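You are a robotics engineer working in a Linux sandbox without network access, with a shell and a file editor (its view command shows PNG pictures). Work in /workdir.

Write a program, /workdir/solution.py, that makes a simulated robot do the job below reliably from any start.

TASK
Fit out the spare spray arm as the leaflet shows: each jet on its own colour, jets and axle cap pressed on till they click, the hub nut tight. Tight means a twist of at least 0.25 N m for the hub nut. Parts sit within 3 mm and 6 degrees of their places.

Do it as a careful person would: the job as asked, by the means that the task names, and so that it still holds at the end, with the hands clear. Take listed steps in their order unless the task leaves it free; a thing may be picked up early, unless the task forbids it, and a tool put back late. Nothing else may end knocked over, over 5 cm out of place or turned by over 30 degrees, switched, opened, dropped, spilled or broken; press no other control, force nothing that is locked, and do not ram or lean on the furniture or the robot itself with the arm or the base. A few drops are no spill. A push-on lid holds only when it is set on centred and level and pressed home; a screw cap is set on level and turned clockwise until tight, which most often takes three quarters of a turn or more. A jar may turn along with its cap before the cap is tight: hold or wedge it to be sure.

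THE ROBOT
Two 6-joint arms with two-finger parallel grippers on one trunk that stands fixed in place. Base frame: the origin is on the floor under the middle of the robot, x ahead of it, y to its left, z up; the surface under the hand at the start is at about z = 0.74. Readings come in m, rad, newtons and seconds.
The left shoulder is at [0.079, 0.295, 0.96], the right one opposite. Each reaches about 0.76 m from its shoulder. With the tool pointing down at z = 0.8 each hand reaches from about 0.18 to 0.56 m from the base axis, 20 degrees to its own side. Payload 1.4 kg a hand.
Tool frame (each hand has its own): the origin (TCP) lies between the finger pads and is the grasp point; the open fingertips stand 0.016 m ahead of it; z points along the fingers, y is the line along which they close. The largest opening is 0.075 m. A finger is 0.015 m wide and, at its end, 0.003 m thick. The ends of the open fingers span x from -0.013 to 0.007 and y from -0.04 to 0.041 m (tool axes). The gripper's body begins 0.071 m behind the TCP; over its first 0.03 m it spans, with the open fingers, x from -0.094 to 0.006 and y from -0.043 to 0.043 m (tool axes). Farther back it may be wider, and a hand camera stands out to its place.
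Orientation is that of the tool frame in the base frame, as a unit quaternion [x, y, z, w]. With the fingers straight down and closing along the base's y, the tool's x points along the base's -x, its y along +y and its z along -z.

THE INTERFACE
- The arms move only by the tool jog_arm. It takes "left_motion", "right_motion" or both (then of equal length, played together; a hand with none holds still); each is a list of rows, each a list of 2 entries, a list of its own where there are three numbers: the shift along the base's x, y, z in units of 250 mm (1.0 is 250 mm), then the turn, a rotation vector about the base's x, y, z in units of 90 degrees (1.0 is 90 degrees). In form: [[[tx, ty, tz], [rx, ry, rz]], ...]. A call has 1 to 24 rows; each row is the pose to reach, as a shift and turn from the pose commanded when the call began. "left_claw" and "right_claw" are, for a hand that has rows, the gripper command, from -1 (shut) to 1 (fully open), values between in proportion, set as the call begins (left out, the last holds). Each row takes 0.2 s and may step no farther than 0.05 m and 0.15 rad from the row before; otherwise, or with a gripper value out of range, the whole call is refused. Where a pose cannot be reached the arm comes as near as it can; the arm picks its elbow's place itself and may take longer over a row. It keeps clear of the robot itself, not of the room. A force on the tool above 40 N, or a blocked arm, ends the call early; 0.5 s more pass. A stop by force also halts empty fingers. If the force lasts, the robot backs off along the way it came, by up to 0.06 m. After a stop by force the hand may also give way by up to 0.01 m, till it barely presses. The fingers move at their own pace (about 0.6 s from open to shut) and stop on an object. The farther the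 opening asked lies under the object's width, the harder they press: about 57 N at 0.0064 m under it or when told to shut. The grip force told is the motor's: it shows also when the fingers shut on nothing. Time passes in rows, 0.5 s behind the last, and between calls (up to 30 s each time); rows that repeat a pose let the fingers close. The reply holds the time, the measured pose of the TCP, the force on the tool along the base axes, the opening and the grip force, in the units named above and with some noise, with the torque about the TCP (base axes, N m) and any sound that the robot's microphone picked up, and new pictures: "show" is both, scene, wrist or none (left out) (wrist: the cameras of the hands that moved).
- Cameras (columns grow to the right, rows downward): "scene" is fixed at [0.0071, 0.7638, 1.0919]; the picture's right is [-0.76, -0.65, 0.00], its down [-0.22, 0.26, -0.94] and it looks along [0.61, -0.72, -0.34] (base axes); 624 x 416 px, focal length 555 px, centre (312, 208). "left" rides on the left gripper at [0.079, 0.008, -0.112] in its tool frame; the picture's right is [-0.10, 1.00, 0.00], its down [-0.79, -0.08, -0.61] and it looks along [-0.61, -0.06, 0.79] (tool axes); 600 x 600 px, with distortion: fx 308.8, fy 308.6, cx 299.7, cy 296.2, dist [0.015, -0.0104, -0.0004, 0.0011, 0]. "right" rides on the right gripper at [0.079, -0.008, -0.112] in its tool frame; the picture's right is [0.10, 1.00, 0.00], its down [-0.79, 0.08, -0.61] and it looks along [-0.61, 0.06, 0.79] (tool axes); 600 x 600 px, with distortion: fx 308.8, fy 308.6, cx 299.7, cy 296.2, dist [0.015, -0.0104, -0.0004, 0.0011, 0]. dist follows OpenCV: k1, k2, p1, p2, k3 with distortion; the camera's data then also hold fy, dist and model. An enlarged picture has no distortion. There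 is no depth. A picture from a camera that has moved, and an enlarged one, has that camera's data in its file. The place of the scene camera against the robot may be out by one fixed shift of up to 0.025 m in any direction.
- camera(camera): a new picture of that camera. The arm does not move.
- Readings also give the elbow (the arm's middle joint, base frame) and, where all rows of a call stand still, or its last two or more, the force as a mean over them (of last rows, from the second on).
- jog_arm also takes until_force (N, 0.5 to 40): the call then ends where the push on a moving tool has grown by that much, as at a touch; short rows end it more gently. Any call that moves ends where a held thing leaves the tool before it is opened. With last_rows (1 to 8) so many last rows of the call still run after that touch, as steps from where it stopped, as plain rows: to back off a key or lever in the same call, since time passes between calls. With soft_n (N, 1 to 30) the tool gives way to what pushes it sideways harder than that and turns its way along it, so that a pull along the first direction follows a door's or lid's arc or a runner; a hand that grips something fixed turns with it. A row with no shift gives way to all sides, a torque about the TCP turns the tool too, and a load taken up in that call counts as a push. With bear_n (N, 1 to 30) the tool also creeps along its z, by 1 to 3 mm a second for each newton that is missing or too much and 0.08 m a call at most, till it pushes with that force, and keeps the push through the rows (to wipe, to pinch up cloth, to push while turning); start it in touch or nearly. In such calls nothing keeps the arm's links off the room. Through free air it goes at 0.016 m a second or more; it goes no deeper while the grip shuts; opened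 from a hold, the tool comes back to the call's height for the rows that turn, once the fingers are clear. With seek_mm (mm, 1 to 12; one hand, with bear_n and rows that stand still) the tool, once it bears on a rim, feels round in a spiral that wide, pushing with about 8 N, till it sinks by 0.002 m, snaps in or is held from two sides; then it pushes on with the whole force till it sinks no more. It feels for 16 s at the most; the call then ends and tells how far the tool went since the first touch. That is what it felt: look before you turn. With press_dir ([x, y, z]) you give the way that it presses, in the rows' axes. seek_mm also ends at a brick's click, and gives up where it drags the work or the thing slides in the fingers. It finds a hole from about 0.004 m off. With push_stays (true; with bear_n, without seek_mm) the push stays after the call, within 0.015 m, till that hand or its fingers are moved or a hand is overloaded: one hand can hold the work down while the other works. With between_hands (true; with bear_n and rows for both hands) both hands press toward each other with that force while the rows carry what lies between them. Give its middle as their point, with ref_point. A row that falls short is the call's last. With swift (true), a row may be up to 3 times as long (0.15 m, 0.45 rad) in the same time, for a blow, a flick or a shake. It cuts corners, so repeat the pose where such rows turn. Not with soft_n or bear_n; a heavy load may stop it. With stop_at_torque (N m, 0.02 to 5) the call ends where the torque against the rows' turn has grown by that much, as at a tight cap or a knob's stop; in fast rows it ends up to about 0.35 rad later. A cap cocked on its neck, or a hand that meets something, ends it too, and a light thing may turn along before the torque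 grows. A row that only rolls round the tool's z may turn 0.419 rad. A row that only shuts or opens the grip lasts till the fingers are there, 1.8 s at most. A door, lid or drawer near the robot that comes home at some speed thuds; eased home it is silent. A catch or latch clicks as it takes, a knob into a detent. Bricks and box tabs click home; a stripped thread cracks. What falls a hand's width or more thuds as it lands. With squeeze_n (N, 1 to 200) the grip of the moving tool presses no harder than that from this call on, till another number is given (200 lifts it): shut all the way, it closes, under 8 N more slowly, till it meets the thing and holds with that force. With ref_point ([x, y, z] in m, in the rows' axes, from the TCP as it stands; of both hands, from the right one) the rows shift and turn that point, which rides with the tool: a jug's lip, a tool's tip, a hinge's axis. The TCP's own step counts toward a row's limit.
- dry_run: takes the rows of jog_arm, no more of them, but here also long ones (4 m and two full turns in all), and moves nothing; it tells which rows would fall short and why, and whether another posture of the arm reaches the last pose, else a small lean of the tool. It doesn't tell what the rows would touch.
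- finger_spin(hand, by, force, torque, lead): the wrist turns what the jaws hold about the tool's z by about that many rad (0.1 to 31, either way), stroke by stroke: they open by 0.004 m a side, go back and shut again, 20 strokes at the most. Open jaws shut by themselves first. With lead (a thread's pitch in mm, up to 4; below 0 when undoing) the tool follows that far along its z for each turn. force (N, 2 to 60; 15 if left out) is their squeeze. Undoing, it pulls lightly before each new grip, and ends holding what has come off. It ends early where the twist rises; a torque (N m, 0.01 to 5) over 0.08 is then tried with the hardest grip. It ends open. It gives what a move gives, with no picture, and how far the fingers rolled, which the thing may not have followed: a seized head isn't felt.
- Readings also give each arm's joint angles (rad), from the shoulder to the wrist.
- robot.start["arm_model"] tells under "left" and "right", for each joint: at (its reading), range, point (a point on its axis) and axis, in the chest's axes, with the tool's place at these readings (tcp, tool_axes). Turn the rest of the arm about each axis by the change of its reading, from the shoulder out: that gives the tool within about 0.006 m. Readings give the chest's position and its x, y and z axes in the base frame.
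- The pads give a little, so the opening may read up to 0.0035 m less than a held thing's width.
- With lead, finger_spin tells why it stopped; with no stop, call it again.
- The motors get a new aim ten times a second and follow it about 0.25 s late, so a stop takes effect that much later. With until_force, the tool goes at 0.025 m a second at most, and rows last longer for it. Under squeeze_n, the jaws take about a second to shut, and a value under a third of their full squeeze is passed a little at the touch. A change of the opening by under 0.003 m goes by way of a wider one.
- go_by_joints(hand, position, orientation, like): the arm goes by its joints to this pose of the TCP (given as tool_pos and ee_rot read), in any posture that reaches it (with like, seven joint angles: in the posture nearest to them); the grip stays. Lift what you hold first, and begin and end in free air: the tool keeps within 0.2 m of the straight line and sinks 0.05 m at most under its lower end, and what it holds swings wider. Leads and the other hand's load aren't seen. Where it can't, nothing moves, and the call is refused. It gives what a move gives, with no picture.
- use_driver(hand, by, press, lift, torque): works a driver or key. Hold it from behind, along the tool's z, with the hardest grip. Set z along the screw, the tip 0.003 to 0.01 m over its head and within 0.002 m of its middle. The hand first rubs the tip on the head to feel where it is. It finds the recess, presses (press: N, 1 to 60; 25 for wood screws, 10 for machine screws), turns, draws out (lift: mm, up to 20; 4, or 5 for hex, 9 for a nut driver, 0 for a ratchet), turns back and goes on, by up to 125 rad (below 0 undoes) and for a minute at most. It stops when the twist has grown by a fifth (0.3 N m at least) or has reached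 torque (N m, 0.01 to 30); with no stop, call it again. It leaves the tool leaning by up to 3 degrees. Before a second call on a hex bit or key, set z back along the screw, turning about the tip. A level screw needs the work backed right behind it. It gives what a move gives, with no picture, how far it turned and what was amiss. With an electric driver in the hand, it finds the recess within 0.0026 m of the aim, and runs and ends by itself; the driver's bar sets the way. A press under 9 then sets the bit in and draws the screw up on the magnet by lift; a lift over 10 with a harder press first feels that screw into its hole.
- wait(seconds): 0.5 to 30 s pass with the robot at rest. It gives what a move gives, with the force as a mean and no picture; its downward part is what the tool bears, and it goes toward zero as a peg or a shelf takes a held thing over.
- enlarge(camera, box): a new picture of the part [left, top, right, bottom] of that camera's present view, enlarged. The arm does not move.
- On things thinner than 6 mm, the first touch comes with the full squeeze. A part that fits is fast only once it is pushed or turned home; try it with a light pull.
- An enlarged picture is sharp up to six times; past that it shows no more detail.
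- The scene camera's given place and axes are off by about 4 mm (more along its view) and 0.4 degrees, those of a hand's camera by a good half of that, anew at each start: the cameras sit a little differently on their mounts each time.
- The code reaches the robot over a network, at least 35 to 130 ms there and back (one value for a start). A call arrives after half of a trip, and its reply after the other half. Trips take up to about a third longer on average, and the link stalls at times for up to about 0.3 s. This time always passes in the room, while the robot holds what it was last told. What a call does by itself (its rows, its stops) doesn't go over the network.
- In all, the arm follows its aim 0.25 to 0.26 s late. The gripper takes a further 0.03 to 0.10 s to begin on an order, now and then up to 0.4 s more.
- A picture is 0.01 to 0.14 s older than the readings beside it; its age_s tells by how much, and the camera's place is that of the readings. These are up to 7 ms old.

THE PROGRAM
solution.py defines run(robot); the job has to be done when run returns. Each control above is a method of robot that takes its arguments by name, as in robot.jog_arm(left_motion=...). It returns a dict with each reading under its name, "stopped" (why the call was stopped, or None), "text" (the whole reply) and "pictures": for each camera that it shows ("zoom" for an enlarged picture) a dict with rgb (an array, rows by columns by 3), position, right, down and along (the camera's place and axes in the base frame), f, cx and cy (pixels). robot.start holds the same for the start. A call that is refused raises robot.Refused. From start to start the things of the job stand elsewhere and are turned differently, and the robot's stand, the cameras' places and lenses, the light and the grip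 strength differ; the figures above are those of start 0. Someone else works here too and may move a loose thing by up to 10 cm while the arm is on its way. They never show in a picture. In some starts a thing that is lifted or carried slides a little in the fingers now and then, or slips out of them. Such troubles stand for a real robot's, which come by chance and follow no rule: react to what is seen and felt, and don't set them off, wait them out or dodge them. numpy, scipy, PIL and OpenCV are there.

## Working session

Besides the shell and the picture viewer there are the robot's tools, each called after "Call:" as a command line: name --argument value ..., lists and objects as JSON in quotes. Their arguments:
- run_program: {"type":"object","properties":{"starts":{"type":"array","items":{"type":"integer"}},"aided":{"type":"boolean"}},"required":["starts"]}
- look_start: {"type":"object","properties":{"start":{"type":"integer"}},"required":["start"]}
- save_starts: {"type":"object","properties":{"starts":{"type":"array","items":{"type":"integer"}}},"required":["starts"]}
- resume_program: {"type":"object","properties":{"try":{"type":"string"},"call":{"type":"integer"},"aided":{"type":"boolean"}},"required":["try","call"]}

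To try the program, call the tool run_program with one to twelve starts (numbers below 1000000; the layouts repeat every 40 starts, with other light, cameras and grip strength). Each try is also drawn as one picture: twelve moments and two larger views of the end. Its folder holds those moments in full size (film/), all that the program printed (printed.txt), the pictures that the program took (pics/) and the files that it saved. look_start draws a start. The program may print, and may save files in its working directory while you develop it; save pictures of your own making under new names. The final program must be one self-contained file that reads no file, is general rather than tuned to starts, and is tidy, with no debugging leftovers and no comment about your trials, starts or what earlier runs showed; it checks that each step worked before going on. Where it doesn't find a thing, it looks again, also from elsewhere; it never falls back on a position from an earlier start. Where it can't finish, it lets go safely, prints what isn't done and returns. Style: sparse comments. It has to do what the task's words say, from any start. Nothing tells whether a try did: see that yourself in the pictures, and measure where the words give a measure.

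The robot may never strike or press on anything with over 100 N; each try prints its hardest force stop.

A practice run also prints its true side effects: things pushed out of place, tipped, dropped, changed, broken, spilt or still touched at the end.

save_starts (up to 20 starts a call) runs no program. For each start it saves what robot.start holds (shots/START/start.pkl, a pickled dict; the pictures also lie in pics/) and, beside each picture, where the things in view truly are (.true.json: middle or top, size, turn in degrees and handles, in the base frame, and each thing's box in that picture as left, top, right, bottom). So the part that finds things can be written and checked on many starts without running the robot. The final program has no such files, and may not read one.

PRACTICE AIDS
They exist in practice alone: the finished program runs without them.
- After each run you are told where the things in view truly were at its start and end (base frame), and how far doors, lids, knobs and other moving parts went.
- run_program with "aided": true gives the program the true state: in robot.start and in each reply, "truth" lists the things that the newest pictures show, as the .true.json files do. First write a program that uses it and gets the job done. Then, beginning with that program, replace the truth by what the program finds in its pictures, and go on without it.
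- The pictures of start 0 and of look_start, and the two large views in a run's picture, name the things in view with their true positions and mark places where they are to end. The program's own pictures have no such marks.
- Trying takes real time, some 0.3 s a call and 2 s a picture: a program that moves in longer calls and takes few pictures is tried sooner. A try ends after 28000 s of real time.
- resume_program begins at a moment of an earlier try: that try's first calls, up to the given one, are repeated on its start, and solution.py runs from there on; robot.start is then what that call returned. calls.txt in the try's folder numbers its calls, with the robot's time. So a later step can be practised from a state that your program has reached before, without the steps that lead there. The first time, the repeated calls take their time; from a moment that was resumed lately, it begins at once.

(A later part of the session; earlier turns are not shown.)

```bash
cd /workdir && cat src/a_geometry.py src/b_vision.py
```

```text
"""Fits out the spare spray arm in the leaflet's order, guided by the hand cameras."""
import cv2
import numpy as np
from scipy.ndimage import gaussian_filter1d
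from scipy.spatial.transform import Rotation

MM = 1e-3
DEG = np.pi / 180
UP = np.array([0.0, 0.0, 1.0])
TABLE = 0.74
norm = np.linalg.norm


def turn(vector):
    return cv2.Rodrigues(np.asarray(vector, float))[0]


def turn_of(matrix):
    return Rotation.from_matrix(matrix).as_rotvec()


def about_z(angle):
    return turn([0, 0, angle])


def unit(v):
    return v / np.maximum(norm(v, axis=-1, keepdims=True), 1e-12)


def wrap(angle):
    return (angle + np.pi) % (2 * np.pi) - np.pi


def angle_between(a, b):
    return np.arctan2(norm(np.cross(a, b)), a @ b)


def swing(a, b):
    """The shortest rotation that takes direction a to direction b."""
    return turn(unit(np.cross(a, b)) * angle_between(a, b))


def grid(*axes):
    return np.stack(np.meshgrid(*axes, indexing="ij"), -1).reshape(-1, len(axes))


# ---------------------------------------------------------------- kinematics

UPPER_ARM, FOREARM, WRIST, ELBOW_BEND = 0.264, 0.2522, 0.074, 0.2402
TOOL = np.array([0.044, 0.0, 0.1663])
JOINT_RANGE = np.array([[-2.583, 3.019], [-1.536, 2.059], [0.035, 3.054],
                        [-1.536, 1.536], [0.035, 3.107], [-2.059, 2.059]])


def shoulder(side):
    return np.array([0.06, 0.3 * side, 0.96])


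def tool_rotation(yaw, lean=0.0):
    """Fingers down, then swung forward by lean about the level line along which they close."""
    return about_z(yaw) @ turn([0, np.pi - lean, 0])


def yaw_and_lean(rot):
    yaw = np.arctan2(-rot[0, 1], rot[1, 1])
    return yaw, np.arctan2(rot[:, 2] @ about_z(yaw)[:, 0], -rot[2, 2])


def bearing(pos, side):
    d = pos - shoulder(side)
    return np.arctan2(d[1], d[0])


def forward(q, side):
    pitches = np.array([q[1], q[1] + q[2] - ELBOW_BEND, q[1] + q[2] + q[3]])
    links = np.array([UPPER_ARM, FOREARM, WRIST])
    base = about_z(-side * q[0])
    rot = (base @ turn([0, pitches[2], 0]) @ turn([side * (np.pi / 2 - q[4]), 0, 0])
           @ about_z(-side * q[5]))
    wrist = base @ [0.02 + links @ np.sin(pitches), 0, links @ np.cos(pitches)]
    return shoulder(side) + wrist + rot @ TOOL, rot


def inverse(pos, rot, side):
    """Joint angles for a tool pose; beyond reach the elbow comes out straight."""
    w = pos - rot @ TOOL - shoulder(side)
    heading = np.arctan2(w[1], w[0])
    m = about_z(-heading) @ rot
    pitch = np.arctan2(m[0, 2], m[2, 2]) % (2 * np.pi)
    out = np.hypot(w[0], w[1]) - 0.02 - WRIST * np.sin(pitch)
    up = w[2] - WRIST * np.cos(pitch)
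    c = np.clip((out**2 + up**2 - UPPER_ARM**2 - FOREARM**2) / (2 * UPPER_ARM * FOREARM), -1, 1)
    elbow = np.arccos(c)
    lift = np.arctan2(out, up) - np.arctan2(FOREARM * np.sin(elbow), UPPER_ARM + FOREARM * c)
    return np.array([-side * heading, lift, elbow + ELBOW_BEND, pitch - lift - elbow - ELBOW_BEND,
                     np.pi / 2 + side * np.arcsin(m[1, 2]), -side * np.arctan2(m[1, 0], m[1, 1])])


def gravity_load(q):
    """Rough gravity torques on the three pitch joints."""
    upper = UPPER_ARM * np.sin(q[1])
    fore = FOREARM * np.sin(q[1] + q[2] - ELBOW_BEND)
    hand = 0.12 * np.sin(q[1] + q[2] + q[3])
    return 9.8 * np.array([2.65 * upper + 1.6 * fore + hand, 1.6 * fore + hand, hand])


# An arm's errors: six joint offsets, its mount's turn and shift, and the sag of three joints.
ERROR_MEAN = np.array([0] * 12 + [0.8, 2.5, 5]) * 1e-3
ERROR_SPREAD = np.array([15, 12, 15, 40, 40, 50, 8, 12, 3, 12, 8, 5, 0.6, 3, 5]) * 1e-3
BACKLASH = np.array([1.2, 1.2, 1.5, 2.5, 2.5, 2.5]) * 1e-3


def joint_errors(q, errors):
    return errors[:6] + np.r_[0, errors[12:] * gravity_load(q), 0, 0]


def true_pose(pos, rot, side, errors):
    q = inverse(pos, rot, side)
    p, r = forward(q + joint_errors(q, errors), side)
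    p += pos - forward(q, side)[0]
    mount = turn(errors[6:9])
    return shoulder(side) + errors[9:12] + mount @ (p - shoulder(side)), mount @ r


def motor_pose(pos, rot, side, errors):
    p, r = pos, rot
    for _ in range(4):
        got, got_rot = true_pose(p, r, side, errors)
        p, r = p + pos - got, rot @ got_rot.T @ r
    return p, r


def within_reach(pos, rot, side, spare=0.004):
    """Whether a motor pose keeps off the joint stops and off the arm's full stretch."""
    q = inverse(pos, rot, side)
    span = np.sqrt(UPPER_ARM**2 + FOREARM**2 + 2 * UPPER_ARM * FOREARM * np.cos(q[2] - ELBOW_BEND))
    return bool(span < UPPER_ARM + FOREARM - spare
                and np.all(q > JOINT_RANGE[:, 0] + 0.04) and np.all(q < JOINT_RANGE[:, 1] - 0.04))


# ---------------------------------------------------------------- shapes

# Outlines (radius, height in mm) run up the outside, over the top and down into the bore.
JET = [(8, 0), (8, 10.5), (6.9, 13.2), (5.1, 16), (2, 16), (2, 12)]
OUTLINES = {name: np.array(outline) * MM for name, outline in {
    "red jet": JET, "blue jet": JET, "yellow jet": JET,
    "seal": [(18.7, 0), (20, 1.5), (20, 4.5), (18.7, 6), (13.5, 6), (12.2, 4.5), (12.2, 0)],
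    "bush": [(22, 0), (22, 2.2), (17.4, 2.2), (17.4, 12), (12.4, 12), (12.4, 0)],
    "nut": [(20.8, 0), (20.8, 16), (19.8, 17), (12.4, 17), (12.4, 0)],
    "washer": [(13, 0), (13, 4.8), (5.4, 4.8), (5.4, 0)],
    "disc": [(28, 0), (28, 8.9), (20, 11.5), (10, 13.7), (5.5, 14), (5.5, 0)],
    "cap": [(11, 0), (11, 11.2), (9.1, 15), (0, 15)],
}.items()}

# The spray arm in its own frame: origin under the hub, y along it toward the end with four stubs.
STUBS = np.array([(0, 195), (3, 155), (-4, 115), (6, 72), (-6, -60), (5, -97), (0, -197.5)]) * MM
STUB_KINDS = [c + " jet" for c in ("red", "blue", "yellow", "blue", "yellow", "blue", "red")]
AXLE = np.array([0, -150]) * MM
DECK, STUB_TOP, HUB_TOP, AXLE_TOP = 16 * MM, 26.2 * MM, 53.2 * MM, 47 * MM
RING_RADIUS, DOT_RADIUS, MOUTH_RADIUS = 10 * MM, 1.8 * MM, 7.8 * MM

FINGER = np.array([(-39.1, 0.9, -24.1), (-7.7, 0, 15.9), (5.2, 0, 15.9), (6.4, 2.3, 15.9),
                   (6.6, 7, -11.8), (7, 20.3, -44.6)]) * MM

TINTS = {"red jet": (1, -0.5, -0.5), "blue jet": (-0.7, -0.3, 1), "yellow jet": (0.5, 0.5, -1),
         "dark": (-0.33, -0.33, -0.33)}


def radius_of(kind):
    return OUTLINES[kind][:, 0].max()


def height_of(kind):
    return OUTLINES[kind][:, 1].max()


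def circle(radius, z, angles):
    """Points and tangents of a level circle; angles may be a count."""
    if np.isscalar(angles):
        angles = np.arange(angles) * 2 * np.pi / angles
    c, s = np.cos(angles), np.sin(angles)
    return np.c_[radius * c, radius * s, z + 0 * c], np.c_[-s, c, 0 * c]


def visible_edges(kind, eye):
    """Points and tangents of a part's silhouette and creases as seen from eye, in its own frame."""
    outline = OUTLINES[kind]
    far, heading = np.hypot(eye[0], eye[1]), np.arctan2(eye[1], eye[0])
    faces = np.diff(outline, axis=0)

    def facing(i, angles):
        return (faces[i, 1] * (far * np.cos(angles) - outline[i, 0])
                > faces[i, 0] * (eye[2] - outline[i, 1]))

    edges = []
    for i, ((r, z), (dr, dz)) in enumerate(zip(outline, faces)):
        count = int(np.clip(64 * r / radius_of(kind), 12, 64))
        angles = (np.arange(count) + 0.5) * 2 * np.pi / count
        below = facing(i - 1, angles) if i else np.full(count, eye[2] < 0)
        above = facing(i, angles)
        sharp = i == 0 or unit(faces[i]) @ unit(faces[i - 1]) < 0.65
        edges.append(circle(r, z, heading + angles[(below ^ above) | (below & sharp)]))
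        graze = (r + dr * (eye[2] - z) / dz) / far if dz > 2 * MM else 1
        if abs(graze) < 1:
            steps = max(1, int(10 * dz / radius_of(kind)))
            t = (np.arange(steps)[:, None] + 0.5) / steps
            for a in heading + np.arccos(graze), heading - np.arccos(graze):
                along = about_z(a) @ [dr, 0, dz]
                edges.append((about_z(a) @ [r, 0, z] + t * along, unit(along) + 0 * t))
    points, tangents = (np.vstack(e) for e in zip(*edges))
    rays = points[:, None] + unit(eye - points)[:, None] * np.arange(1, 40)[:, None] * MM
    r = np.hypot(rays[..., 0], rays[..., 1])
    roof = outline[outline[:, 0].argmax():][::-1]
    radii = roof[:, 0] + np.arange(len(roof)) * 1e-7
    top = np.minimum(*[np.interp(r + e, radii, roof[:, 1], left=-1, right=-1) for e in (-3e-4, 3e-4)])
    seen = ~((rays[..., 2] < top - 3e-4) & (rays[..., 2] > 3e-4)).any(1)
    return points[seen], tangents[seen]


def hull_points(kind, pos, axis):
    points = np.vstack([circle(r, z, 20)[0] for r, z in OUTLINES[kind][:-1]])
    return points @ swing(UP, axis).T + pos


# ---------------------------------------------------------------- pictures

class View:
    """A hand camera's picture together with the pose of the tool that took it."""

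    def __init__(self, picture, tool, mount, gap):
        self.rgb = picture["rgb"].astype(np.float32)
        self.size = np.array(self.rgb.shape[1::-1])
        self.focal = np.array([picture["f"], picture.get("fy", picture["f"])])
        self.centre = np.array([picture["cx"], picture["cy"]])
        self.dist = np.array(picture.get("dist", np.zeros(5)), float)
        self.gap = gap
        self.mount = mount
        self.set_tool(tool)
        self.hidden = np.zeros(self.rgb.shape[:2], np.uint8)
        root = np.array([(-94, 0, -68), (10, 0, -68), (10, 34, -58)]) * MM
        for sign in 1, -1:
            for piece in FINGER[:5], np.vstack([FINGER[[0, 4, 5]], root]):
                self.hide((piece + [0, gap / 2, 0]) * [1, sign, 1] @ tool[1].T + tool[0], 1.5 * MM)
        self.hide(grid([-0.096, 0.012], [-0.045, 0.045], [-0.064, -0.14]) @ tool[1].T + tool[0], MM)

    def set_tool(self, tool):
        self.tool = tool
        self.pos, self.rot = tool[0] + tool[1] @ self.mount[0], tool[1] @ self.mount[1]

    def depth(self, points):
        return (points - self.pos) @ self.rot[:, 2]

    def scale(self, points):
        """Pixels per metre."""
        return self.focal[0] / np.maximum(self.depth(points), 0.01)

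    def project(self, points):
        c = (points - self.pos) @ self.rot
        z = np.maximum(c[..., 2], 0.005)
        x, y = c[..., 0] / z, c[..., 1] / z
        r = np.minimum(x * x + y * y, 2.5)
        k1, k2, p1, p2, k3 = self.dist
        gain = 1 + r * (k1 + r * (k2 + r * k3)) + 2 * (p1 * y + p2 * x).clip(-0.1, 0.1)
        return np.stack([x * gain + p2 * r, y * gain + p1 * r], -1) * self.focal + self.centre

    def on_level(self, pixels, z):
        lens = np.array([[self.focal[0], 0, self.centre[0]], [0, self.focal[1], self.centre[1]], [0, 0, 1]])
        flat = cv2.undistortPoints(np.asarray(pixels, float).reshape(-1, 1, 2), lens, self.dist)[:, 0]
        rays = np.c_[flat, np.ones(len(flat))] @ self.rot.T
        return self.pos + rays * ((z - self.pos[2]) / np.minimum(rays[:, 2:], -1e-3))

    def hide(self, points, margin):
        hull = cv2.convexHull(np.round(self.project(points)).astype(np.int32))
        cv2.fillConvexPoly(self.hidden, hull, 1)
        cv2.polylines(self.hidden, [hull], True, 1, 1 + int(2 * margin * self.scale(points.mean(0))))

    def shows(self, pixels):
        inside = ((pixels > 2) & (pixels < self.size - 3)).all(-1)
        at = np.clip(np.round(pixels), 0, self.size - 1).astype(int)
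        return inside & (self.hidden[at[..., 1], at[..., 0]] == 0)

    def sample(self, pixels):
        at = np.clip(pixels, -9, 9999).astype(np.float32).reshape(-1, *pixels.shape[-2:])
        got = cv2.remap(self.rgb, at, None, cv2.INTER_LINEAR, borderMode=cv2.BORDER_REPLICATE)
        return got.reshape(*pixels.shape[:-1], 3)

    def edge_normals(self, points, tangents):
        pixels = self.project(points)
        along = unit(self.project(points + 1e-4 * tangents) - pixels)
        return pixels, np.c_[-along[:, 1], along[:, 0]]

    def contrast(self, inner, outer, tints):
        """Edge strength, about 1 for a faint edge; with tints, the drop of that tint outward."""
        if tints is None:
            return norm(inner - outer, axis=-1) / (0.25 * np.sqrt((inner + outer).sum(-1) + 120))
        return ((inner - outer) * tints[:, None]).sum(-1) / 10

    def best_shift(self, points, tangents, tints, reach):
        """The shift in pixels, within reach, that lays the edges best on the picture, and its score."""
        pixels, normals = self.edge_normals(points, tangents)
        step = max(1.0, reach / 12)
        shifts = grid(*[np.arange(-reach, reach + 0.1, step)] * 2)
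        at = pixels[:, None] + shifts
        side = normals[:, None] * step
        strength = self.contrast(self.sample(at - side), self.sample(at + side), tints)
        score = (np.sqrt(strength.clip(0, 6)) * self.shows(at)).mean(0)
        best = (score * (1 - 0.08 * (norm(shifts, axis=1) / reach) ** 2)).argmax()
        return shifts[best], score[best]

    def edge_offsets(self, pixels, normals, tints, reach):
        """How far along each normal the best edge lies, and its strength."""
        steps = np.arange(-reach - 2.5, reach + 2.51, 0.5)
        strip = gaussian_filter1d(self.sample(pixels[:, None] + steps[:, None] * normals[:, None]), 1, axis=1)
        strength = self.contrast(strip[:, 3:-5], strip[:, 5:-3], tints)
        steps = steps[4:-4]
        mid, before, after = strength[:, 1:-1], strength[:, :-2], strength[:, 2:]
        peaks = np.where((mid > before) & (mid >= after), mid, 0)
        pick = np.arange(len(pixels)), (peaks / (1 + (steps[1:-1] / reach) ** 2)).argmax(1)
        bend = np.minimum(before[pick] - 2 * mid[pick] + after[pick], -1e-6)
        return steps[1:-1][pick[1]] + np.clip(0.25 * (before[pick] - after[pick]) / bend, -1, 1), peaks[pick]


class Fit:
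    """A rigid model laid on the edges of a view; spread is the doubt in its turn and position."""

    def __init__(self, view, model, pos, rot, spread, reaches, start=None, blur=0.35):
        prior = np.diag(1 / np.square(spread))
        self.pos, self.rot = start or (pos, rot)
        for reach in reaches:
            points, tangents, tints = model((view.pos - self.pos) @ self.rot)
            self.points = points @ self.rot.T + self.pos
            pixels, normals = view.edge_normals(self.points, tangents @ self.rot.T)
            offsets, strength = view.edge_offsets(pixels, normals, tints, reach)
            self.shown = view.shows(pixels)
            trust = np.clip(strength - 0.5, 0, 1) * self.shown
            slope = np.stack([((view.project(self.points + e) - pixels) * normals).sum(1)
                              for e in np.eye(3) * 1e-5], 1) * 1e5
            jacobian = np.c_[np.cross(self.points - self.pos, slope), slope]
            away = np.r_[turn_of(self.rot @ rot.T), self.pos - pos]
            width, misfit = max(blur, reach / 4), offsets
            for _ in range(5):
                weights = trust / (1 + (misfit / width) ** 2) / (3 * width) ** 2
                self.covariance = np.linalg.inv(jacobian.T * weights @ jacobian + prior)
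                step = self.covariance @ (jacobian.T @ (weights * offsets) - prior @ away)
                misfit = offsets - jacobian @ step
            self.pos, self.rot = self.pos + step[3:], turn(step[:3]) @ self.rot
        self.agrees = (trust > 0.3) & (np.abs(misfit) < 2.2 * width)
        self.support = self.agrees.sum() / max(self.shown.sum(), 1)


def fit_part(view, kind, pos, axis, doubt, spread):
    """Looks for a part within doubt of pos, across the line of sight."""
    rot = swing(UP, axis)
    scale = view.scale(pos)
    points, tangents = visible_edges(kind, (view.pos - pos) @ rot)
    sight = unit(pos - view.pos)
    depths = np.linspace(-doubt, doubt, 1 + 2 * int(doubt * scale * radius_of(kind) / view.depth(pos) / 1.5))
    trials = []
    for at in pos + sight * (depths - depths.mean())[:, None]:
        shift, score = view.best_shift(points @ rot.T + at, tangents @ rot.T, None, max(2, doubt * scale))
        trials.append((score, at + view.rot[:, :2] @ shift / scale))
    start = max(trials, key=lambda t: t[0])[1]
    fine = max(1.5, 0.45 * MM * scale)
    return Fit(view, lambda eye: (*visible_edges(kind, eye), None), pos, rot, spread,
               (2.5 * fine, 1.6 * fine, fine, fine), (start, rot))


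def arm_edges(eye, covered):
    """The coloured rings, the dots on the bare stubs and the hub's dark mouth."""
    edges = [(*circle(MOUTH_RADIUS, HUB_TOP, 40), "dark")]
    for i, (xy, kind) in enumerate(zip(STUBS, STUB_KINDS)):
        toward = np.arctan2(eye[1] - xy[1], eye[0] - xy[0])
        arc = 1.7 if i in covered else 2.1
        points, tangents = circle(RING_RADIUS, DECK, toward + np.linspace(-arc, arc, 28))
        edges.append((points + np.r_[xy, 0], tangents, kind))
        if i not in covered:
            points, tangents = circle(DOT_RADIUS, STUB_TOP, 12)
            edges.append((points + np.r_[xy, 0], tangents, "dark"))
    return (np.vstack([e[0] for e in edges]), np.vstack([e[1] for e in edges]),
            np.vstack([np.tile(TINTS[e[2]], (len(e[0]), 1)) for e in edges]))


def fit_arm(view, pos, rot, covered, tilt_doubt):
    """The spray arm near a known pose, or None."""
    points, tangents, tints = arm_edges((view.pos - pos) @ rot, covered)
    points, tangents = points @ rot.T + pos, tangents @ rot.T
    shown = view.shows(view.project(points))
    if shown.sum() < 45:
        return None
    scale = np.median(view.scale(points[shown]))
    shift, _ = view.best_shift(points[shown], tangents[shown], tints[shown], max(4, 6 * MM * scale))
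    fit = Fit(view, lambda eye: arm_edges(eye, covered), pos, rot, [tilt_doubt] * 2 + [0.06] + [0.02] * 3,
              (6, 5, 4, 2.5, 1.5, 1.5), (pos + view.rot[:, :2] @ shift / scale, rot))
    return fit if fit.agrees.sum() >= 40 and fit.support > 0.5 else None


def camera_shift(views):
    """How far a hand camera sits off its given place, from the outline of the open fingers."""
    points, tangents = [], []
    for sign in 1, -1:
        corners = (FINGER + [0, views[0].gap / 2, 0]) * [1, sign, 1]
        for a, b, count in zip(corners, corners[1:], (14, 5, 2, 10, 12)):
            t = (np.arange(count)[:, None] + 1) / (count + 1)
            points.append(a + t * (b - a))
            tangents.append(unit(b - a) + 0 * t)
    points, tangents = np.vstack(points), np.vstack(tangents)
    found = []
    for view in views:
        pos, rot = view.tool
        hidden, view.hidden = view.hidden, 0 * view.hidden
        trials = []
        for at in pos + view.rot[:, 2] * np.arange(-10, 11, 2)[:, None] * MM:
            shift, score = view.best_shift(points @ rot.T + at, tangents @ rot.T, None, 12)
            trials.append((score, at + view.rot[:, :2] @ shift / view.scale(at)))
        start = max(trials, key=lambda t: t[0])[1]
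        fit = Fit(view, lambda eye: (points, tangents, None), pos, rot, [1e-5] * 3 + [0.004] * 3,
                  (4, 2.5, 1.5, 1.5), (start, rot))
        found.append((pos - fit.pos) @ rot)
        view.hidden = hidden
    return np.median(found, axis=0)


def ramp(values, zero, one):
    return np.clip((values - zero) / (one - zero), 0, 1)


def likeness(rgb, kind):
    """How well colours suit a kind of thing, from 0 to 1."""
    logs = np.log(rgb + 8)
    red, yellow, light = logs[..., 0] - logs[..., 1], logs[..., 1] - logs[..., 2], logs.max(-1)
    if kind == "red jet":
        return ramp(red - yellow, 0.28, 0.5) * ramp(red, 0.5, 0.7)
    if kind == "blue jet":
        return ramp(-yellow - red, 0.35, 0.7) * ramp(-yellow, 0.1, 0.3)
    if kind == "yellow jet":
        return ramp(yellow - red, 0.35, 0.55) * ramp(yellow - 2.2 * red, 0, 0.2) * ramp(red, -0.2, -0.1)
    if kind == "washer":
        return ramp(yellow, 0.5, 0.65) * ramp(red - 0.3 * yellow, -0.02, 0.1) * ramp(light, 4.3, 4.8)
    if kind == "disc":
        return ramp(-red, 0.2, 0.45) * ramp(yellow, 0, 0.2)
    if kind == "bush":
        return ramp(red, 0.24, 0.14) * ramp(yellow, -0.03, 0.04) * ramp(yellow, 0.45, 0.3) * ramp(light, 4.6, 5.1)
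    if kind == "wood":
        return ramp(red, 0.2, 0.3) * ramp(red - yellow, 0.45, 0.3) * ramp(red - yellow, -0.15, -0.05)
    grey = ramp(np.abs(red), 0.26, 0.14) * ramp(np.abs(yellow), 0.32, 0.2)
    if kind == "nut":
        return grey * ramp(light, 5.35, 5.1)
    if kind in ("seal", "cap"):
        return grey * ramp(light, 4.7, 4.2)
    return grey


def spot_arm(view):
    """A rough pose of the spray arm from the pattern of its coloured rings, or None."""
    grey = likeness(view.rgb, "grey")
    spots = []
    for kind in sorted(set(STUB_KINDS)):
        mask = ((likeness(view.rgb, kind) > 0.15) & (view.hidden == 0)).astype(np.uint8)
        for x, y, w, h, _ in cv2.connectedComponentsWithStats(cv2.dilate(mask, np.ones((5, 5))))[2][1:]:
            at = view.on_level([x + w / 2 - 0.5, y + h / 2 - 0.5], TABLE + DECK)[0]
            if 0.01 < (max(w, h) - 4) / view.scale(at) < 0.045 and grey[y:y + h, x:x + w].mean() > 0.3:
                spots.append((kind, complex(at[0], at[1])))
    if len(spots) < 3:
        return None
    places = np.array([s[1] for s in spots])
    suits = np.array([[s[0] == kind for s in spots] for kind in STUB_KINDS])
    model = STUBS[:, 0] + 1j * STUBS[:, 1]
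    pairs = np.argwhere(suits)
    best = 2.4, None, None
    for i, a in pairs:
        for j, b in pairs[pairs[:, 0] > i]:
            gain = (places[a] - places[b]) / (model[i] - model[j])
            if 0.82 < abs(gain) < 1.2:
                origin = places[a] - gain * model[i]
                misses = np.where(suits, np.abs((origin + gain * model)[:, None] - places), 1).min(1)
                score = np.maximum(0, 1 - (misses / 0.012) ** 2).sum() - 2 * abs(abs(gain) - 1)
                best = max(best, (score, origin, gain), key=lambda t: t[0])
    _, origin, gain = best
    if gain is None:
        return None
    hub = view.pos + (np.array([origin.real, origin.imag, TABLE + DECK]) - view.pos) / abs(gain)
    return hub - DECK * UP, about_z(np.angle(gain))
```

```bash
cd /workdir && cat src/c_hand.py dev/dbg0.py dev/e4.py
```

```text
# ---------------------------------------------------------------- arms

class Setback(Exception):
    """A step did not work out."""


class Calibration:
    """Kalman filter over the errors of both robot arms and the spray arm's place on the table."""

    def __init__(self):
        self.state = np.r_[ERROR_MEAN, ERROR_MEAN, 0.5, 0, 0]
        self.covariance = np.diag(np.r_[ERROR_SPREAD, ERROR_SPREAD, 1, 1, 3] ** 2)

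    @staticmethod
    def span(side):
        return slice(0, 15) if side > 0 else slice(15, 30)

    def errors(self, side):
        return self.state[self.span(side)]

    def arm_pose(self, state=None):
        x, y, yaw = (self.state if state is None else state)[30:]
        return np.array([x, y, TABLE]), about_z(yaw)

    def loosen_arm(self, shift):
        self.covariance[30:, 30:] += np.diag([shift, shift, 4 * shift]) ** 2

    def update(self, side, reading, view, fit):
        """Takes in a sighting of the spray arm; returns the arm's pose in the tool's frame."""
        seen_pos, seen_rot = (fit.pos - view.tool[0]) @ view.tool[1], view.tool[1].T @ fit.rot

        def misfit(state):
            pos, rot = true_pose(*reading, side, state[self.span(side)])
            arm_pos, arm_rot = self.arm_pose(state)
            return np.r_[turn_of(rot @ seen_rot @ arm_rot.T), pos + rot @ seen_pos - arm_pos]

        for moved in 0, 0.004, 0.1:
            self.loosen_arm(moved)
            state = self.state.copy()
            state[32] += wrap(np.arctan2(fit.rot[1, 0], fit.rot[0, 0]) - state[32])
            for _ in range(2):
                left = misfit(state)
                slope = np.stack([(misfit(state + e) - left) * 1e5 for e in np.eye(33) * 1e-5], 1)
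                play = slope[:, self.span(side)][:, :6] * BACKLASH
                noise = 2 * fit.covariance + play @ play.T + np.diag([1e-3] * 3 + [3e-4] * 3) ** 2
                weight = np.linalg.inv(slope @ self.covariance @ slope.T + noise)
                surprise = left + slope @ (self.state - state)
                gain = self.covariance @ slope.T @ weight
                state = self.state - gain @ surprise
            if surprise @ weight @ surprise < 25:
                break
        keep = np.eye(33) - gain @ slope
        self.state, self.covariance = state, keep @ self.covariance @ keep.T + gain @ noise @ gain.T
        return seen_pos, seen_rot


class Hand:
    """One arm. Its poses are true ones unless they are called motor poses."""

    def __init__(self, robot, name, calibration):
        self.robot, self.name, self.calibration = robot, name, calibration
        self.side = 1 if name == "left" else -1
        self.read(robot.start)
        self.command = self.reading
        self.camera_shift = np.zeros(3)
        self.mounts = []
        self.wide = self.view_of(robot.start["pictures"][name])

    def read(self, reply):
        def get(key):
            return np.array(reply[f"{self.name}_{key}"])

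        self.reply = reply
        self.reading = get("tool_pos"), Rotation.from_quat(get("ee_rot")).as_matrix()
        self.force, self.moment = get("contact_force"), get("moment")
        self.gap = float(get("finger_gap"))

    def pose(self):
        return true_pose(*self.reading, self.side, self.calibration.errors(self.side))

    def motor(self, pos, rot):
        return motor_pose(pos, rot, self.side, self.calibration.errors(self.side))

    def reaches(self, pos, rot, spare=0.004):
        return within_reach(*self.motor(pos, rot), self.side, spare)

    def view_of(self, picture):
        pos, rot = self.reading
        axes = Rotation.from_matrix(np.array([picture[k] for k in ("right", "down", "along")]).T).as_matrix()
        self.mounts.append(np.r_[(picture["position"] - pos) @ rot, turn_of(rot.T @ axes)])
        mount = np.median(self.mounts, axis=0)
        self.reading = pos, axes @ turn(mount[3:]).T
        return View(picture, self.pose(), (mount[:3] + self.camera_shift, turn(mount[3:])), self.gap)

    def look(self):
        self.wide = self.view_of(self.robot.camera(camera=self.name)["pictures"][self.name])
        return self.wide

    def look_closely(self, point, radius):
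        self.wide.set_tool(self.pose())
        half = np.clip(radius * self.wide.scale(point), 50, 200)
        middle = np.clip(self.wide.project(point), half, self.wide.size - half)
        box = [int(v) for v in np.r_[middle - half, middle + half]]
        return self.view_of(self.robot.enlarge(camera=self.name, box=box)["pictures"]["zoom"])

    def play(self, poses, opening=None, **options):
        """Runs through motor poses; returns why it was stopped, or None."""
        if opening is not None:
            options[self.name + "_claw"] = float(np.clip(opening / 0.0375 - 1, -1, 1))
        for i in range(0, len(poses), 24):
            batch = poses[i:i + 24]
            options[self.name + "_motion"] = [
                [((p - self.command[0]) / 0.25).tolist(), (turn_of(r @ self.command[1].T) * 2 / np.pi).tolist()]
                for p, r in batch]
            self.read(self.robot.jog_arm(**options))
            stopped = self.reply["stopped"]
            self.command = self.reading if stopped or {"bear_n", "soft_n"} & set(options) else batch[-1]
            if stopped:
                return stopped
        return None

    def glide(self, goal, step=0.03, rest=0, **options):
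        """A straight move to a motor pose."""
        pos, rot = self.command
        shift, spin = goal[0] - pos, turn_of(goal[1] @ rot.T)
        count = max(1, int(np.ceil(max(norm(shift) / step, norm(spin) / 0.12))))
        poses = [(pos + shift * t, turn(spin * t) @ rot) for t in np.arange(1, count + 1) / count]
        return self.play(poses + poses[-1:] * rest, **options)

    def go(self, pos, rot, **options):
        return self.glide(self.motor(pos, rot), **options)

    def shift(self, by, **options):
        return self.glide((self.command[0] + by, self.command[1]), **options)

    def grip(self, opening, **options):
        return self.play([self.command], opening, **options)

    def settle(self, point, goal, across, along, tries=8):
        """Nudges a point of the tool's frame to goal, against the joints' stick and slip."""
        for _ in range(tries):
            pos, rot = self.pose()
            miss = goal - pos - rot @ point
            if norm(miss[:2]) < across and abs(miss[2]) < along:
                return True
            self.shift(0.6 * np.clip(miss, -0.004, 0.004))
        return False


import pickle, time, traceback
np.set_printoptions(precision=2, suppress=True, linewidth=200)
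LOGF = open('log.txt', 'w'); VIEWS = []
def log(*a): print(*a, file=LOGF, flush=True)
def mm(v): return np.round(np.asarray(v) * 1e3, 1)
_vo = Hand.view_of
def view_of(self, picture):
    v = _vo(self, picture); v.id = len(VIEWS)
    VIEWS.append(dict(pic={**picture, 'rgb': cv2.imencode('.png', picture['rgb'])[1]}, tool=v.tool, mount=v.mount, gap=v.gap, hand=self.name, reading=self.reading, clock=self.reply.get('clock')))
    return v
Hand.view_of = view_of
_pl = Hand.play
SKIP = ('clock', 'left_', 'right_', 'chest', 'left joints', 'right joints')
def play(self, poses, opening=None, **o):
    r = _pl(self, poses, opening, **o)
    extra = [l for l in self.reply['text'].split('\n') if not l.startswith(SKIP)]
    log('   ', self.name[0], self.reply['clock'], 'n', len(poses), 'true', mm(self.pose()[0]), 'lag', mm(self.reading[0] - poses[-1][0]), (turn_of(self.reading[1] @ poses[-1][1].T) / DEG).round(1), 'F', self.force, 'M', self.moment, 'gap', mm(self.gap), self.reply[self.name + '_grasp_force'], o or '', r or '', extra or '')
    return r
Hand.play = play
def run(robot):
    try: go(robot)
    except Exception: log(traceback.format_exc())
    pickle.dump(VIEWS,open('views.pkl','wb'))
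def go(robot):
    cal=Calibration(); L=Hand(robot,'left',cal); R=Hand(robot,'right',cal)
    TR=robot.start['truth']; T={t['name']:t for t in TR}
    c=np.array(T['spare spray arm']['centre']); covered=set()
    log(list(robot.camera(camera='left').keys()))
    R.go(np.array([.28,-.47,.96]),tool_rotation(-.6)); H=L
    def sight(first=False):
        v=H.look(); g=spot_arm(v) if first else cal.arm_pose()
        f=fit_arm(v,*g,covered,.06 if first else .02)
        if f is None: log('no arm',v.id); return None
        sp,sr=cal.update(H.side,H.reading,v,f); p,r=H.pose(); a=(p+r@sp,r@sr)
        log('arm',v.id,f.agrees.sum(),round(f.support,2),mm(f.pos),turn_of(f.rot)/DEG,'->',mm(a[0]),turn_of(a[1])/DEG,mm(cal.state[30:]))
        return a
    vs=[H.wide]
    for p in ([.4,.2,.95],[.42,.3,.9]):
        H.go(np.array(p),tool_rotation(0)); vs.append(H.look())
    H.camera_shift=camera_shift(vs); log('shift',mm(H.camera_shift),[mm(camera_shift([v])) for v in vs])
    for i,(d,yaw,lean) in enumerate((([.02,.06,.14],0,20),([.02,.03,.085],-35,25),([0,.13,.07],-10,8))):
        H.go(c+d,tool_rotation(yaw*DEG,lean*DEG)); sight(i==0)
    def pick(kind,pos,lean,clear,width):
        rot=tool_rotation(bearing(pos,H.side) if kind!='bush' else -1.3,lean)
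        xg=(-.5+5.5*min(1,lean/(35*DEG)))*MM; low=(6.4*MM-xg)*np.sin(lean)
        tip=np.array([xg,0,15.9*MM])
        H.go(pos+UP*.09,rot,opening=width+.018); H.go(pos+UP*(height_of(kind)+.012)-rot@tip,rot)
        v=H.look_closely(pos+UP*.008,radius_of(kind)+.02); f=fit_part(v,kind,pos,UP,.015,[.005]*3+[.02,.02,.002])
        log('part',kind,v.id,mm(f.pos),mm(f.pos-pos),round(f.support,2))
        goal=f.pos+UP*(clear+low)
        H.go(goal+UP*MM-rot@tip,rot,step=.008); H.settle(tip,goal,1*MM,.7*MM)
        p,r=H.pose(); held=((f.pos-p)@r*[1,0,1],unit(UP@r*[1,0,1]))
        H.grip(0); H.shift(UP*.08,step=.02)
        return held
    def place(kind,held,xy,top,lean,**push):
        a=cal.arm_pose(); tgt=a[0]+a[1]@np.r_[xy,top]; rot=tool_rotation(bearing(tgt,H.side)*.6,lean)
        H.go(tgt*[1,1,0]+UP*.84,rot); H.go(tgt+UP*.01-rot@held[0],rot)
        p,r=H.pose(); v=H.look_closely(p+r@(held[0]+held[1]*height_of(kind)/2),radius_of(kind)*1.3+.008)
        f=fit_part(v,kind,p+r@held[0],r@held[1],.004,[.05,.05,1e-4]+[.003]*3)
        new=((f.pos-v.tool[0])@v.tool[1],f.rot[:,2]@v.tool[1]); log('held',v.id,mm(held[0]),mm(new[0]),np.cross(held[1],new[1])/DEG,round(f.support,2)); held=new
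        for k in range(4):
            a=sight(); tgt=a[0]+a[1]@np.r_[xy,top+.003]; p,r=H.pose(); miss=tgt-p-r@held[0]; log('miss',mm(miss),np.cross(r@held[1],UP)/DEG)
            if k and norm(miss[:2])<.7*MM or k==3: break
            if k==0:
                rot=swing(r@held[1],UP)@r; H.go(tgt-rot@held[0],rot,step=.005)
            H.settle(held[0],tgt,.5*MM,1*MM)
        def foot():
            p,r=H.pose(); log('FOOT',kind,mm((p+r@held[0]-a[0])@a[1]-np.r_[xy,0]))
        if 'depth' in push:
            for k in range(push['depth']):
                if H.shift(-UP*.002) or H.force[2]>25 or 'click' in H.reply['text']: break
                foot()
        else:
            H.play([H.command]*push.pop('rows',10),press_dir=[0,0,-1],**push)
        foot(); sight(); H.look_closely(tgt-UP*.005,.035)
        return held,a
    def leave(w):
        H.command=H.reading; H.grip(w+.012); H.shift(UP*.05,step=.015); H.look_closely(H.pose()[0]-UP*.06,.04); H.shift(UP*.03)
        log([(t['name'],t['centre'],t['tilt']) for t in H.reply['truth'] if 'tilt' in t and abs(t['centre'][0]-c[0])<.03 and abs(t['centre'][1]-c[1])<.22])
    def where(name,i=0):
        o=sorted([t for t in TR if t['name']==name and t['centre'][1]>c[1]],key=lambda t:t['centre'][0])[i]; return np.r_[o['centre'][:2],o['foot_top_z'][0]]+np.r_[cal.state[30:32]-c[:2],0]
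    for i,kind,lean,push in ((0,'red jet',0,dict(depth=14)),(1,'blue jet',0,dict(bear_n=25,seek_mm=3)),(2,'yellow jet',25,dict(depth=14))):
        held=pick(kind,where(kind.replace(' ',' spray ')),lean*DEG,.0025,.016); place(kind,held,STUBS[i],STUB_TOP,lean*DEG,**push); leave(.016); covered.add(i)
    held=pick('seal',where('hub seal'),0,0,.04); place('seal',held,np.zeros(2),HUB_TOP,0,depth=19); leave(.04)
    held=pick('bush',where('bearing bush'),0,.004,.036); place('bush',held,np.zeros(2),HUB_TOP,0,depth=17); leave(.036)
    held=pick('nut',where('hub nut'),0,.003,.042); held,a=place('nut',held,np.zeros(2),HUB_TOP,0,bear_n=5,seek_mm=3)
    for k in range(4):
        r=robot.finger_spin(hand='left',by=4,lead=2,force=25,torque=.3); H.read(r); H.command=H.reading; log([l for l in r['text'].split('\n') if not l.startswith(('right','chest'))]); log([t for t in r['truth'] if t['name'] in('hub nut','spare spray arm')]); H.look()
    leave(.042)
```

```bash
cd /workdir && wc runs/007_start0/log.txt runs/007_start40/log.txt; sed -n '70,200p' runs/007_start0/log.txt | cut -c1-420
```

```text
  118  2460 12549 runs/007_start0/log.txt
  124  2614 13267 runs/007_start40/log.txt
  242  5074 25816 total
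    l 50.9 n 1 true [511.6 175.5 772.9] lag [-5.1 10.3 11.7] [ 0.2  0.6 -0.1] F [-4.5  0.8 15. ] M [0.11 0.01 0.01] gap 14.8 57.0   
FOOT red jet [-1.6 -0.2 13.2]
FOOT red jet [-1.6 -0.2 13.2]
arm 12 132 0.92 [513.2 -19.9 737.3] [-0.06 -0.09  0.48] -> [513.5 -19.5 737.8] [-0.05 -0.09  0.58] [514.  -19.    6.4]
    l 52.6 n 1 true [511.4 176.2 775.5] lag [-0.1  0.3  2.1] [-0.  -0.1 -0.1] F [ 1.4 -0.9  2.1] M [ 0.02  0.06 -0.02] gap 28.1 0.0   
    l 54.0 n 4 true [511.3 175.1 808.7] lag [  0.   -0.6 -14.7] [ 0.   0.1 -0.2] F [-0.5  0.4 -1.4] M [ 0.03 -0.03 -0.01] gap 28.1 0.1   
    l 55.1 n 2 true [511.7 175.4 840.7] lag [  0.6  -0.2 -12.7] [-0.  -0.1 -0.1] F [-5.6  2.3 -1.3] M [-0.01 -0.03 -0.02] gap 28.1 0.0   
[('spare spray arm', [0.514, -0.021, 0.766], 0), ('red spray jet', [0.513, 0.174, 0.766], 0)]
    l 57.1 n 6 true [370.7 116.4 816.6] lag [ -1.4  -1.6 -13.4] [-0.2  0.3  0.2] F [-3.9  2.6  0.2] M [ 0.04 -0.05  0.05] gap 33.9 0.0   
    l 58.1 n 2 true [371.2 116.9 773.8] lag [ -0.5  -1.3 -10.1] [-0.3  0.   0.2] F [-0.9 -0.5  2.6] M [0.01 0.05 0.04] gap 33.9 0.0   
part blue jet 15 [371.9 118.9 740.3] [-0.1  0.9  0.3] 0.99
    l 59.7 n 4 true [371.1 117.9 755.6] lag [-0.4 -1.3 -4.1] [-0.2  0.2  0.2] F [-2.1 -0.4 16.9] M [ 0.17 -0.06  0.04] gap 33.9 0.1   
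    l 60.5 n 1 true [371.2 117.9 756. ] lag [-0.5 -2.1 -5.5] [-0.2  0.2  0.2] F [ 3.2 -3.8 13.6] M [ 0.28 -0.01 -0.07] gap 33.9 0.0   
    l 61.3 n 1 true [371.4 118.1 756.1] lag [-0.5 -2.7 -7. ] [-0.2  0.2  0.2] F [ 0.9 -3.1 10.7] M [ 0.23 -0.1  -0.03] gap 33.5 0.1   
    l 62.1 n 1 true [371.5 118.3 756.5] lag [-0.5 -3.2 -8.2] [-0.5  0.2  0.3] F [ 3.2 -3.9  9.2] M [ 0.28 -0.1  -0.03] gap 33.5 0.0   
    l 62.9 n 1 true [372.  118.5 756.9] lag [ 0.  -3.6 -9.1] [-0.5  0.3  0.4] F [ 1.6 -3.4  6.8] M [ 0.15 -0.14 -0.05] gap 33.5 0.0   
    l 63.7 n 1 true [372.1 118.6 757.2] lag [ 0.4 -4.  -9.8] [-0.8  0.3  0.4] F [ 3.4 -4.3  4.5] M [ 0.2  -0.04  0.01] gap 33.5 0.1   
    l 64.4 n 1 true [371.9 118.4 757.2] lag [  0.5  -4.7 -10.7] [-0.9  0.2  0.4] F [ 3.7 -3.8  4.8] M [ 0.2  -0.05 -0.04] gap 33.5 0.0   
    l 65.2 n 1 true [371.6 118.6 757.5] lag [  0.4  -5.1 -11.2] [-1.1  0.1  0.4] F [ 4.1 -5.4  3.8] M [ 0.15 -0.01  0.04] gap 33.5 0.0   
    l 66.0 n 1 true [371.6 118.7 757.8] lag [  0.5  -5.5 -11.6] [-1.   0.2  0.6] F [ 2.8 -4.9  0.5] M [0.12 0.   0.01] gap 33.5 0.2   
    l 67.0 n 1 true [372.3 121.4 757.4] lag [  1.2  -2.8 -12.1] [-0.4 -0.1  0.3] F [ 3.3 -2.2  1.4] M [-0.01 -0.05  0.05] gap 14.4 57.2   
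    l 68.4 n 4 true [369.6 122.4 834.8] lag [ -0.6  -1.6 -14.7] [-0.2  0.2  0.1] F [ 0.8  0.3 -2.2] M [-0.05 -0.01  0.03] gap 14.4 57.3   
    l 70.0 n 5 true [513.7 136.1 828.4] lag [ -2.4  -0.  -11.5] [-0.4 -0.7 -0.1] F [-5.5  2.4  0.9] M [-0.03 -0.04 -0.03] gap 14.4 56.8   
    l 71.0 n 2 true [514.7 135.9 783.9] lag [-1.3 -0.2 -9.9] [-0.2  0.1 -0.1] F [-7.5  3.4  0.9] M [-0.05  0.07  0.  ] gap 14.4 57.1   
held 16 [-0.1  0.  17.6] [-0.5  0.  18.3] [-0.49  1.34  0.  ] 0.97
arm 17 151 0.93 [513.9 -19.2 740.3] [0.11 0.19 0.72] -> [514.  -19.2 740.2] [0.1  0.13 0.68] [514.1 -19.    6.7]
miss [-0.2  0.1  4.2] [-0.64 -1.5   0.  ]
    l 72.4 n 2 true [513.9 136.1 776.6] lag [ -0.4  -0.1 -11.4] [-0.  -0.2  0.1] F [11.  -3.2  1.6] M [ 0.01  0.03 -0.03] gap 14.4 56.8   
    l 73.2 n 1 true [514.6 136.6 778.5] lag [  0.2   0.4 -11.9] [-0.  -0.3  0.1] F [-12.    4.5  -0.6] M [ 0.06 -0.02  0.01] gap 14.4 57.3   ['heard: snap']
    l 74.0 n 1 true [513.9 135.9 779.5] lag [ -0.2  -0.  -13.3] [ 0.1 -0.2 -0. ] F [-3.   1.4 -2.3] M [ 0.06 -0.03 -0.03] gap 14.4 56.7   
    l 74.8 n 1 true [514.5 136.7 782.8] lag [  0.3   0.6 -12.5] [ 0.3 -0.2  0.1] F [ 9.2 -3.2 -3.1] M [ 0.11  0.08 -0.03] gap 14.4 57.0   
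    l 75.6 n 1 true [514.3 136.3 783.9] lag [  0.3   0.6 -13.8] [ 0.3 -0.2 -0. ] F [ 3.4 -1.5 -1.7] M [ 0.15  0.   -0.03] gap 14.4 57.3   
    l 76.4 n 1 true [514.2 136.5 785.3] lag [  0.3   1.  -14.8] [ 0.5 -0.1 -0. ] F [ 4.5 -1.1 -2.1] M [0.12 0.   0.01] gap 14.4 56.8   
    l 77.2 n 1 true [513.4 136.7 785.6] lag [ -0.5   1.6 -16.1] [ 0.5  0.  -0. ] F [ 7.  -1.6 -3.5] M [ 0.12 -0.04  0.01] gap 14.4 56.8   
    l 78.0 n 1 true [514.  136.7 788.2] lag [ -0.4   2.  -15. ] [ 0.6 -0.1 -0. ] F [ 1.   0.  -2.6] M [ 0.19 -0.01 -0.06] gap 14.4 56.9   
    l 78.8 n 1 true [515.5 136.2 789.9] lag [  1.    2.  -13.2] [ 0.8 -0.5 -0.1] F [-9.3  3.4 -0.7] M [ 0.21 -0.07 -0.04] gap 14.4 57.0   
no arm 18
Traceback (most recent call last):
  File "solution.py", line 654, in run
    try: go(robot)
         ~~^^^^^^^
  File "solution.py", line 716, in go
    held=pick(kind,where(kind.replace(' ',' spray ')),lean*DEG,.0025,.016); place(kind,held,STUBS[i],STUB_TOP,lean*DEG,**push); leave(.016); covered.add(i)
                                                                            ~~~~~^^^^^^^^^^^^^^^^^^^^^^^^^^^^^^^^^^^^^^^^^^^^^
  File "solution.py", line 695, in place
    a=sight(); tgt=a[0]+a[1]@np.r_[xy,top+.003]; p,r=H.pose(); miss=tgt-p-r@held[0]; log('miss',mm(miss),np.cross(r@held[1],UP)/DEG)
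                   ~^^^
TypeError: 'NoneType' object is not subscriptable
```

```bash
cd /workdir && tail -32 runs/007_start40/log.txt | cut -c1-600
```

```text
held 16 [ 0.  0. 17.] [ 0.7 -0.2 18.5] [0.53 1.24 0.  ] 0.97
arm 17 143 0.92 [513.7 -18.  741.4] [0.1  0.25 0.54] -> [513.9 -18.2 741.2] [0.08 0.2  0.51] [513.8 -18.1   6.2]
miss [-0.2 -0.2  7.7] [ 0.36 -0.95  0.  ]
    l 73.1 n 1 true [516.2 136.6 776.2] lag [  0.1  -0.2 -13. ] [ 0.   0.2 -0.2] F [11.8 -4.3  0.4] M [ 0.02  0.14 -0.02] gap 14.5 57.1   ['heard: snap']
    l 73.9 n 1 true [516.7 136.3 777.5] lag [  0.7  -0.5 -14.1] [ 0.1 -0.1 -0.2] F [ 0.7  0.3 -1.6] M [-0.01 -0.01 -0.06] gap 14.5 57.1   
    l 74.7 n 1 true [514.5 137.1 778.5] lag [ -1.1   0.1 -15.5] [ 0.1  0.3 -0.2] F [ 9.9 -3.9 -2.6] M [ 0.03  0.08 -0.02] gap 14.5 57.4   
    l 75.8 n 1 true [517.3 137.  782.8] lag [  0.8   0.3 -13.6] [ 0.4 -0.2 -0.2] F [ 7.5 -1.9 -1.8] M [ 0.09  0.06 -0.01] gap 14.5 56.7   
    l 76.6 n 1 true [516.3 136.9 782.9] lag [  0.7   0.5 -15.9] [ 0.5 -0.1 -0.1] F [13.8 -3.7 -4. ] M [ 0.09 -0.05 -0.04] gap 14.5 57.4   
    l 77.4 n 1 true [516.1 136.6 784.3] lag [  0.7   0.4 -16.9] [ 0.5 -0.  -0.2] F [ 9.5 -3.4 -2.9] M [0.12 0.   0.03] gap 14.5 56.7   
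    l 78.2 n 1 true [517.2 137.3 788.5] lag [  1.9   1.1 -15.1] [ 0.7 -0.4 -0.1] F [ 1.9  0.4 -2.6] M [ 0.17 -0.01  0.01] gap 14.5 57.1   
    l 79.0 n 1 true [514.5 137.7 786.9] lag [ -0.   2. -17.] [ 0.8  0.2 -0.1] F [ 1.7  0.  -3.1] M [ 0.13 -0.04 -0.01] gap 14.5 56.6   
    l 79.8 n 1 true [516.  137.  789.7] lag [  0.6   2.  -15.6] [ 0.8 -0.1 -0.1] F [-3.2  2.3 -3. ] M [ 0.17 -0.02 -0.03] gap 14.5 57.1   
arm 18 135 0.92 [513.7 -17.1 749.1] [ 1.93 -0.6   0.47] -> [513.3 -20.5 747.7] [ 1.64 -0.74 -0.06] [510.4 -20.7 -15.2]
miss [-0.7 -0.4 12.4] [-0.45  0.29  0.  ]
    l 80.8 n 1 true [516.9 134.  790.9] lag [  0.9   2.5 -14.7] [ 0.9 -0.2 -0.1] F [-9.4  3.3 -1.2] M [ 0.23 -0.01 -0.02] gap 14.5 57.2   
    l 81.6 n 1 true [516.5 133.5 793.7] lag [  0.8   2.4 -14.3] [ 0.9 -0.2 -0.2] F [-4.9  3.2 -3.1] M [ 0.22 -0.04 -0.03] gap 14.5 57.3   
    l 82.4 n 1 true [516.7 133.1 795.1] lag [  1.1   2.2 -15.3] [ 1.  -0.2 -0.2] F [-5.2  2.2 -2.3] M [ 0.2  -0.02  0.  ] gap 14.5 56.7   
    l 83.2 n 1 true [515.2 133.6 797.1] lag [ -0.2   2.6 -15.7] [ 1.   0.1 -0.2] F [10.2 -3.8 -2.9] M [ 0.25  0.   -0.06] gap 14.5 56.9   
    l 84.1 n 1 true [516.4 133.2 800.3] lag [  0.3   2.3 -14.2] [ 0.9 -0.2 -0.3] F [-5.2  1.3 -3. ] M [ 0.22  0.   -0.07] gap 14.5 57.2   
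no arm 19
Traceback (most recent call last):
  File "solution.py", line 654, in run
    try: go(robot)
         ~~^^^^^^^
  File "solution.py", line 716, in go
    held=pick(kind,where(kind.replace(' ',' spray ')),lean*DEG,.0025,.016); place(kind,held,STUBS[i],STUB_TOP,lean*DEG,**push); leave(.016); covered.add(i)
                                                                            ~~~~~^^^^^^^^^^^^^^^^^^^^^^^^^^^^^^^^^^^^^^^^^^^^^
  File "solution.py", line 695, in place
    a=sight(); tgt=a[0]+a[1]@np.r_[xy,top+.003]; p,r=H.pose(); miss=tgt-p-r@held[0]; log('miss',mm(miss),np.cross(r@held[1],UP)/DEG)
                   ~^^^
TypeError: 'NoneType' object is not subscriptable
```

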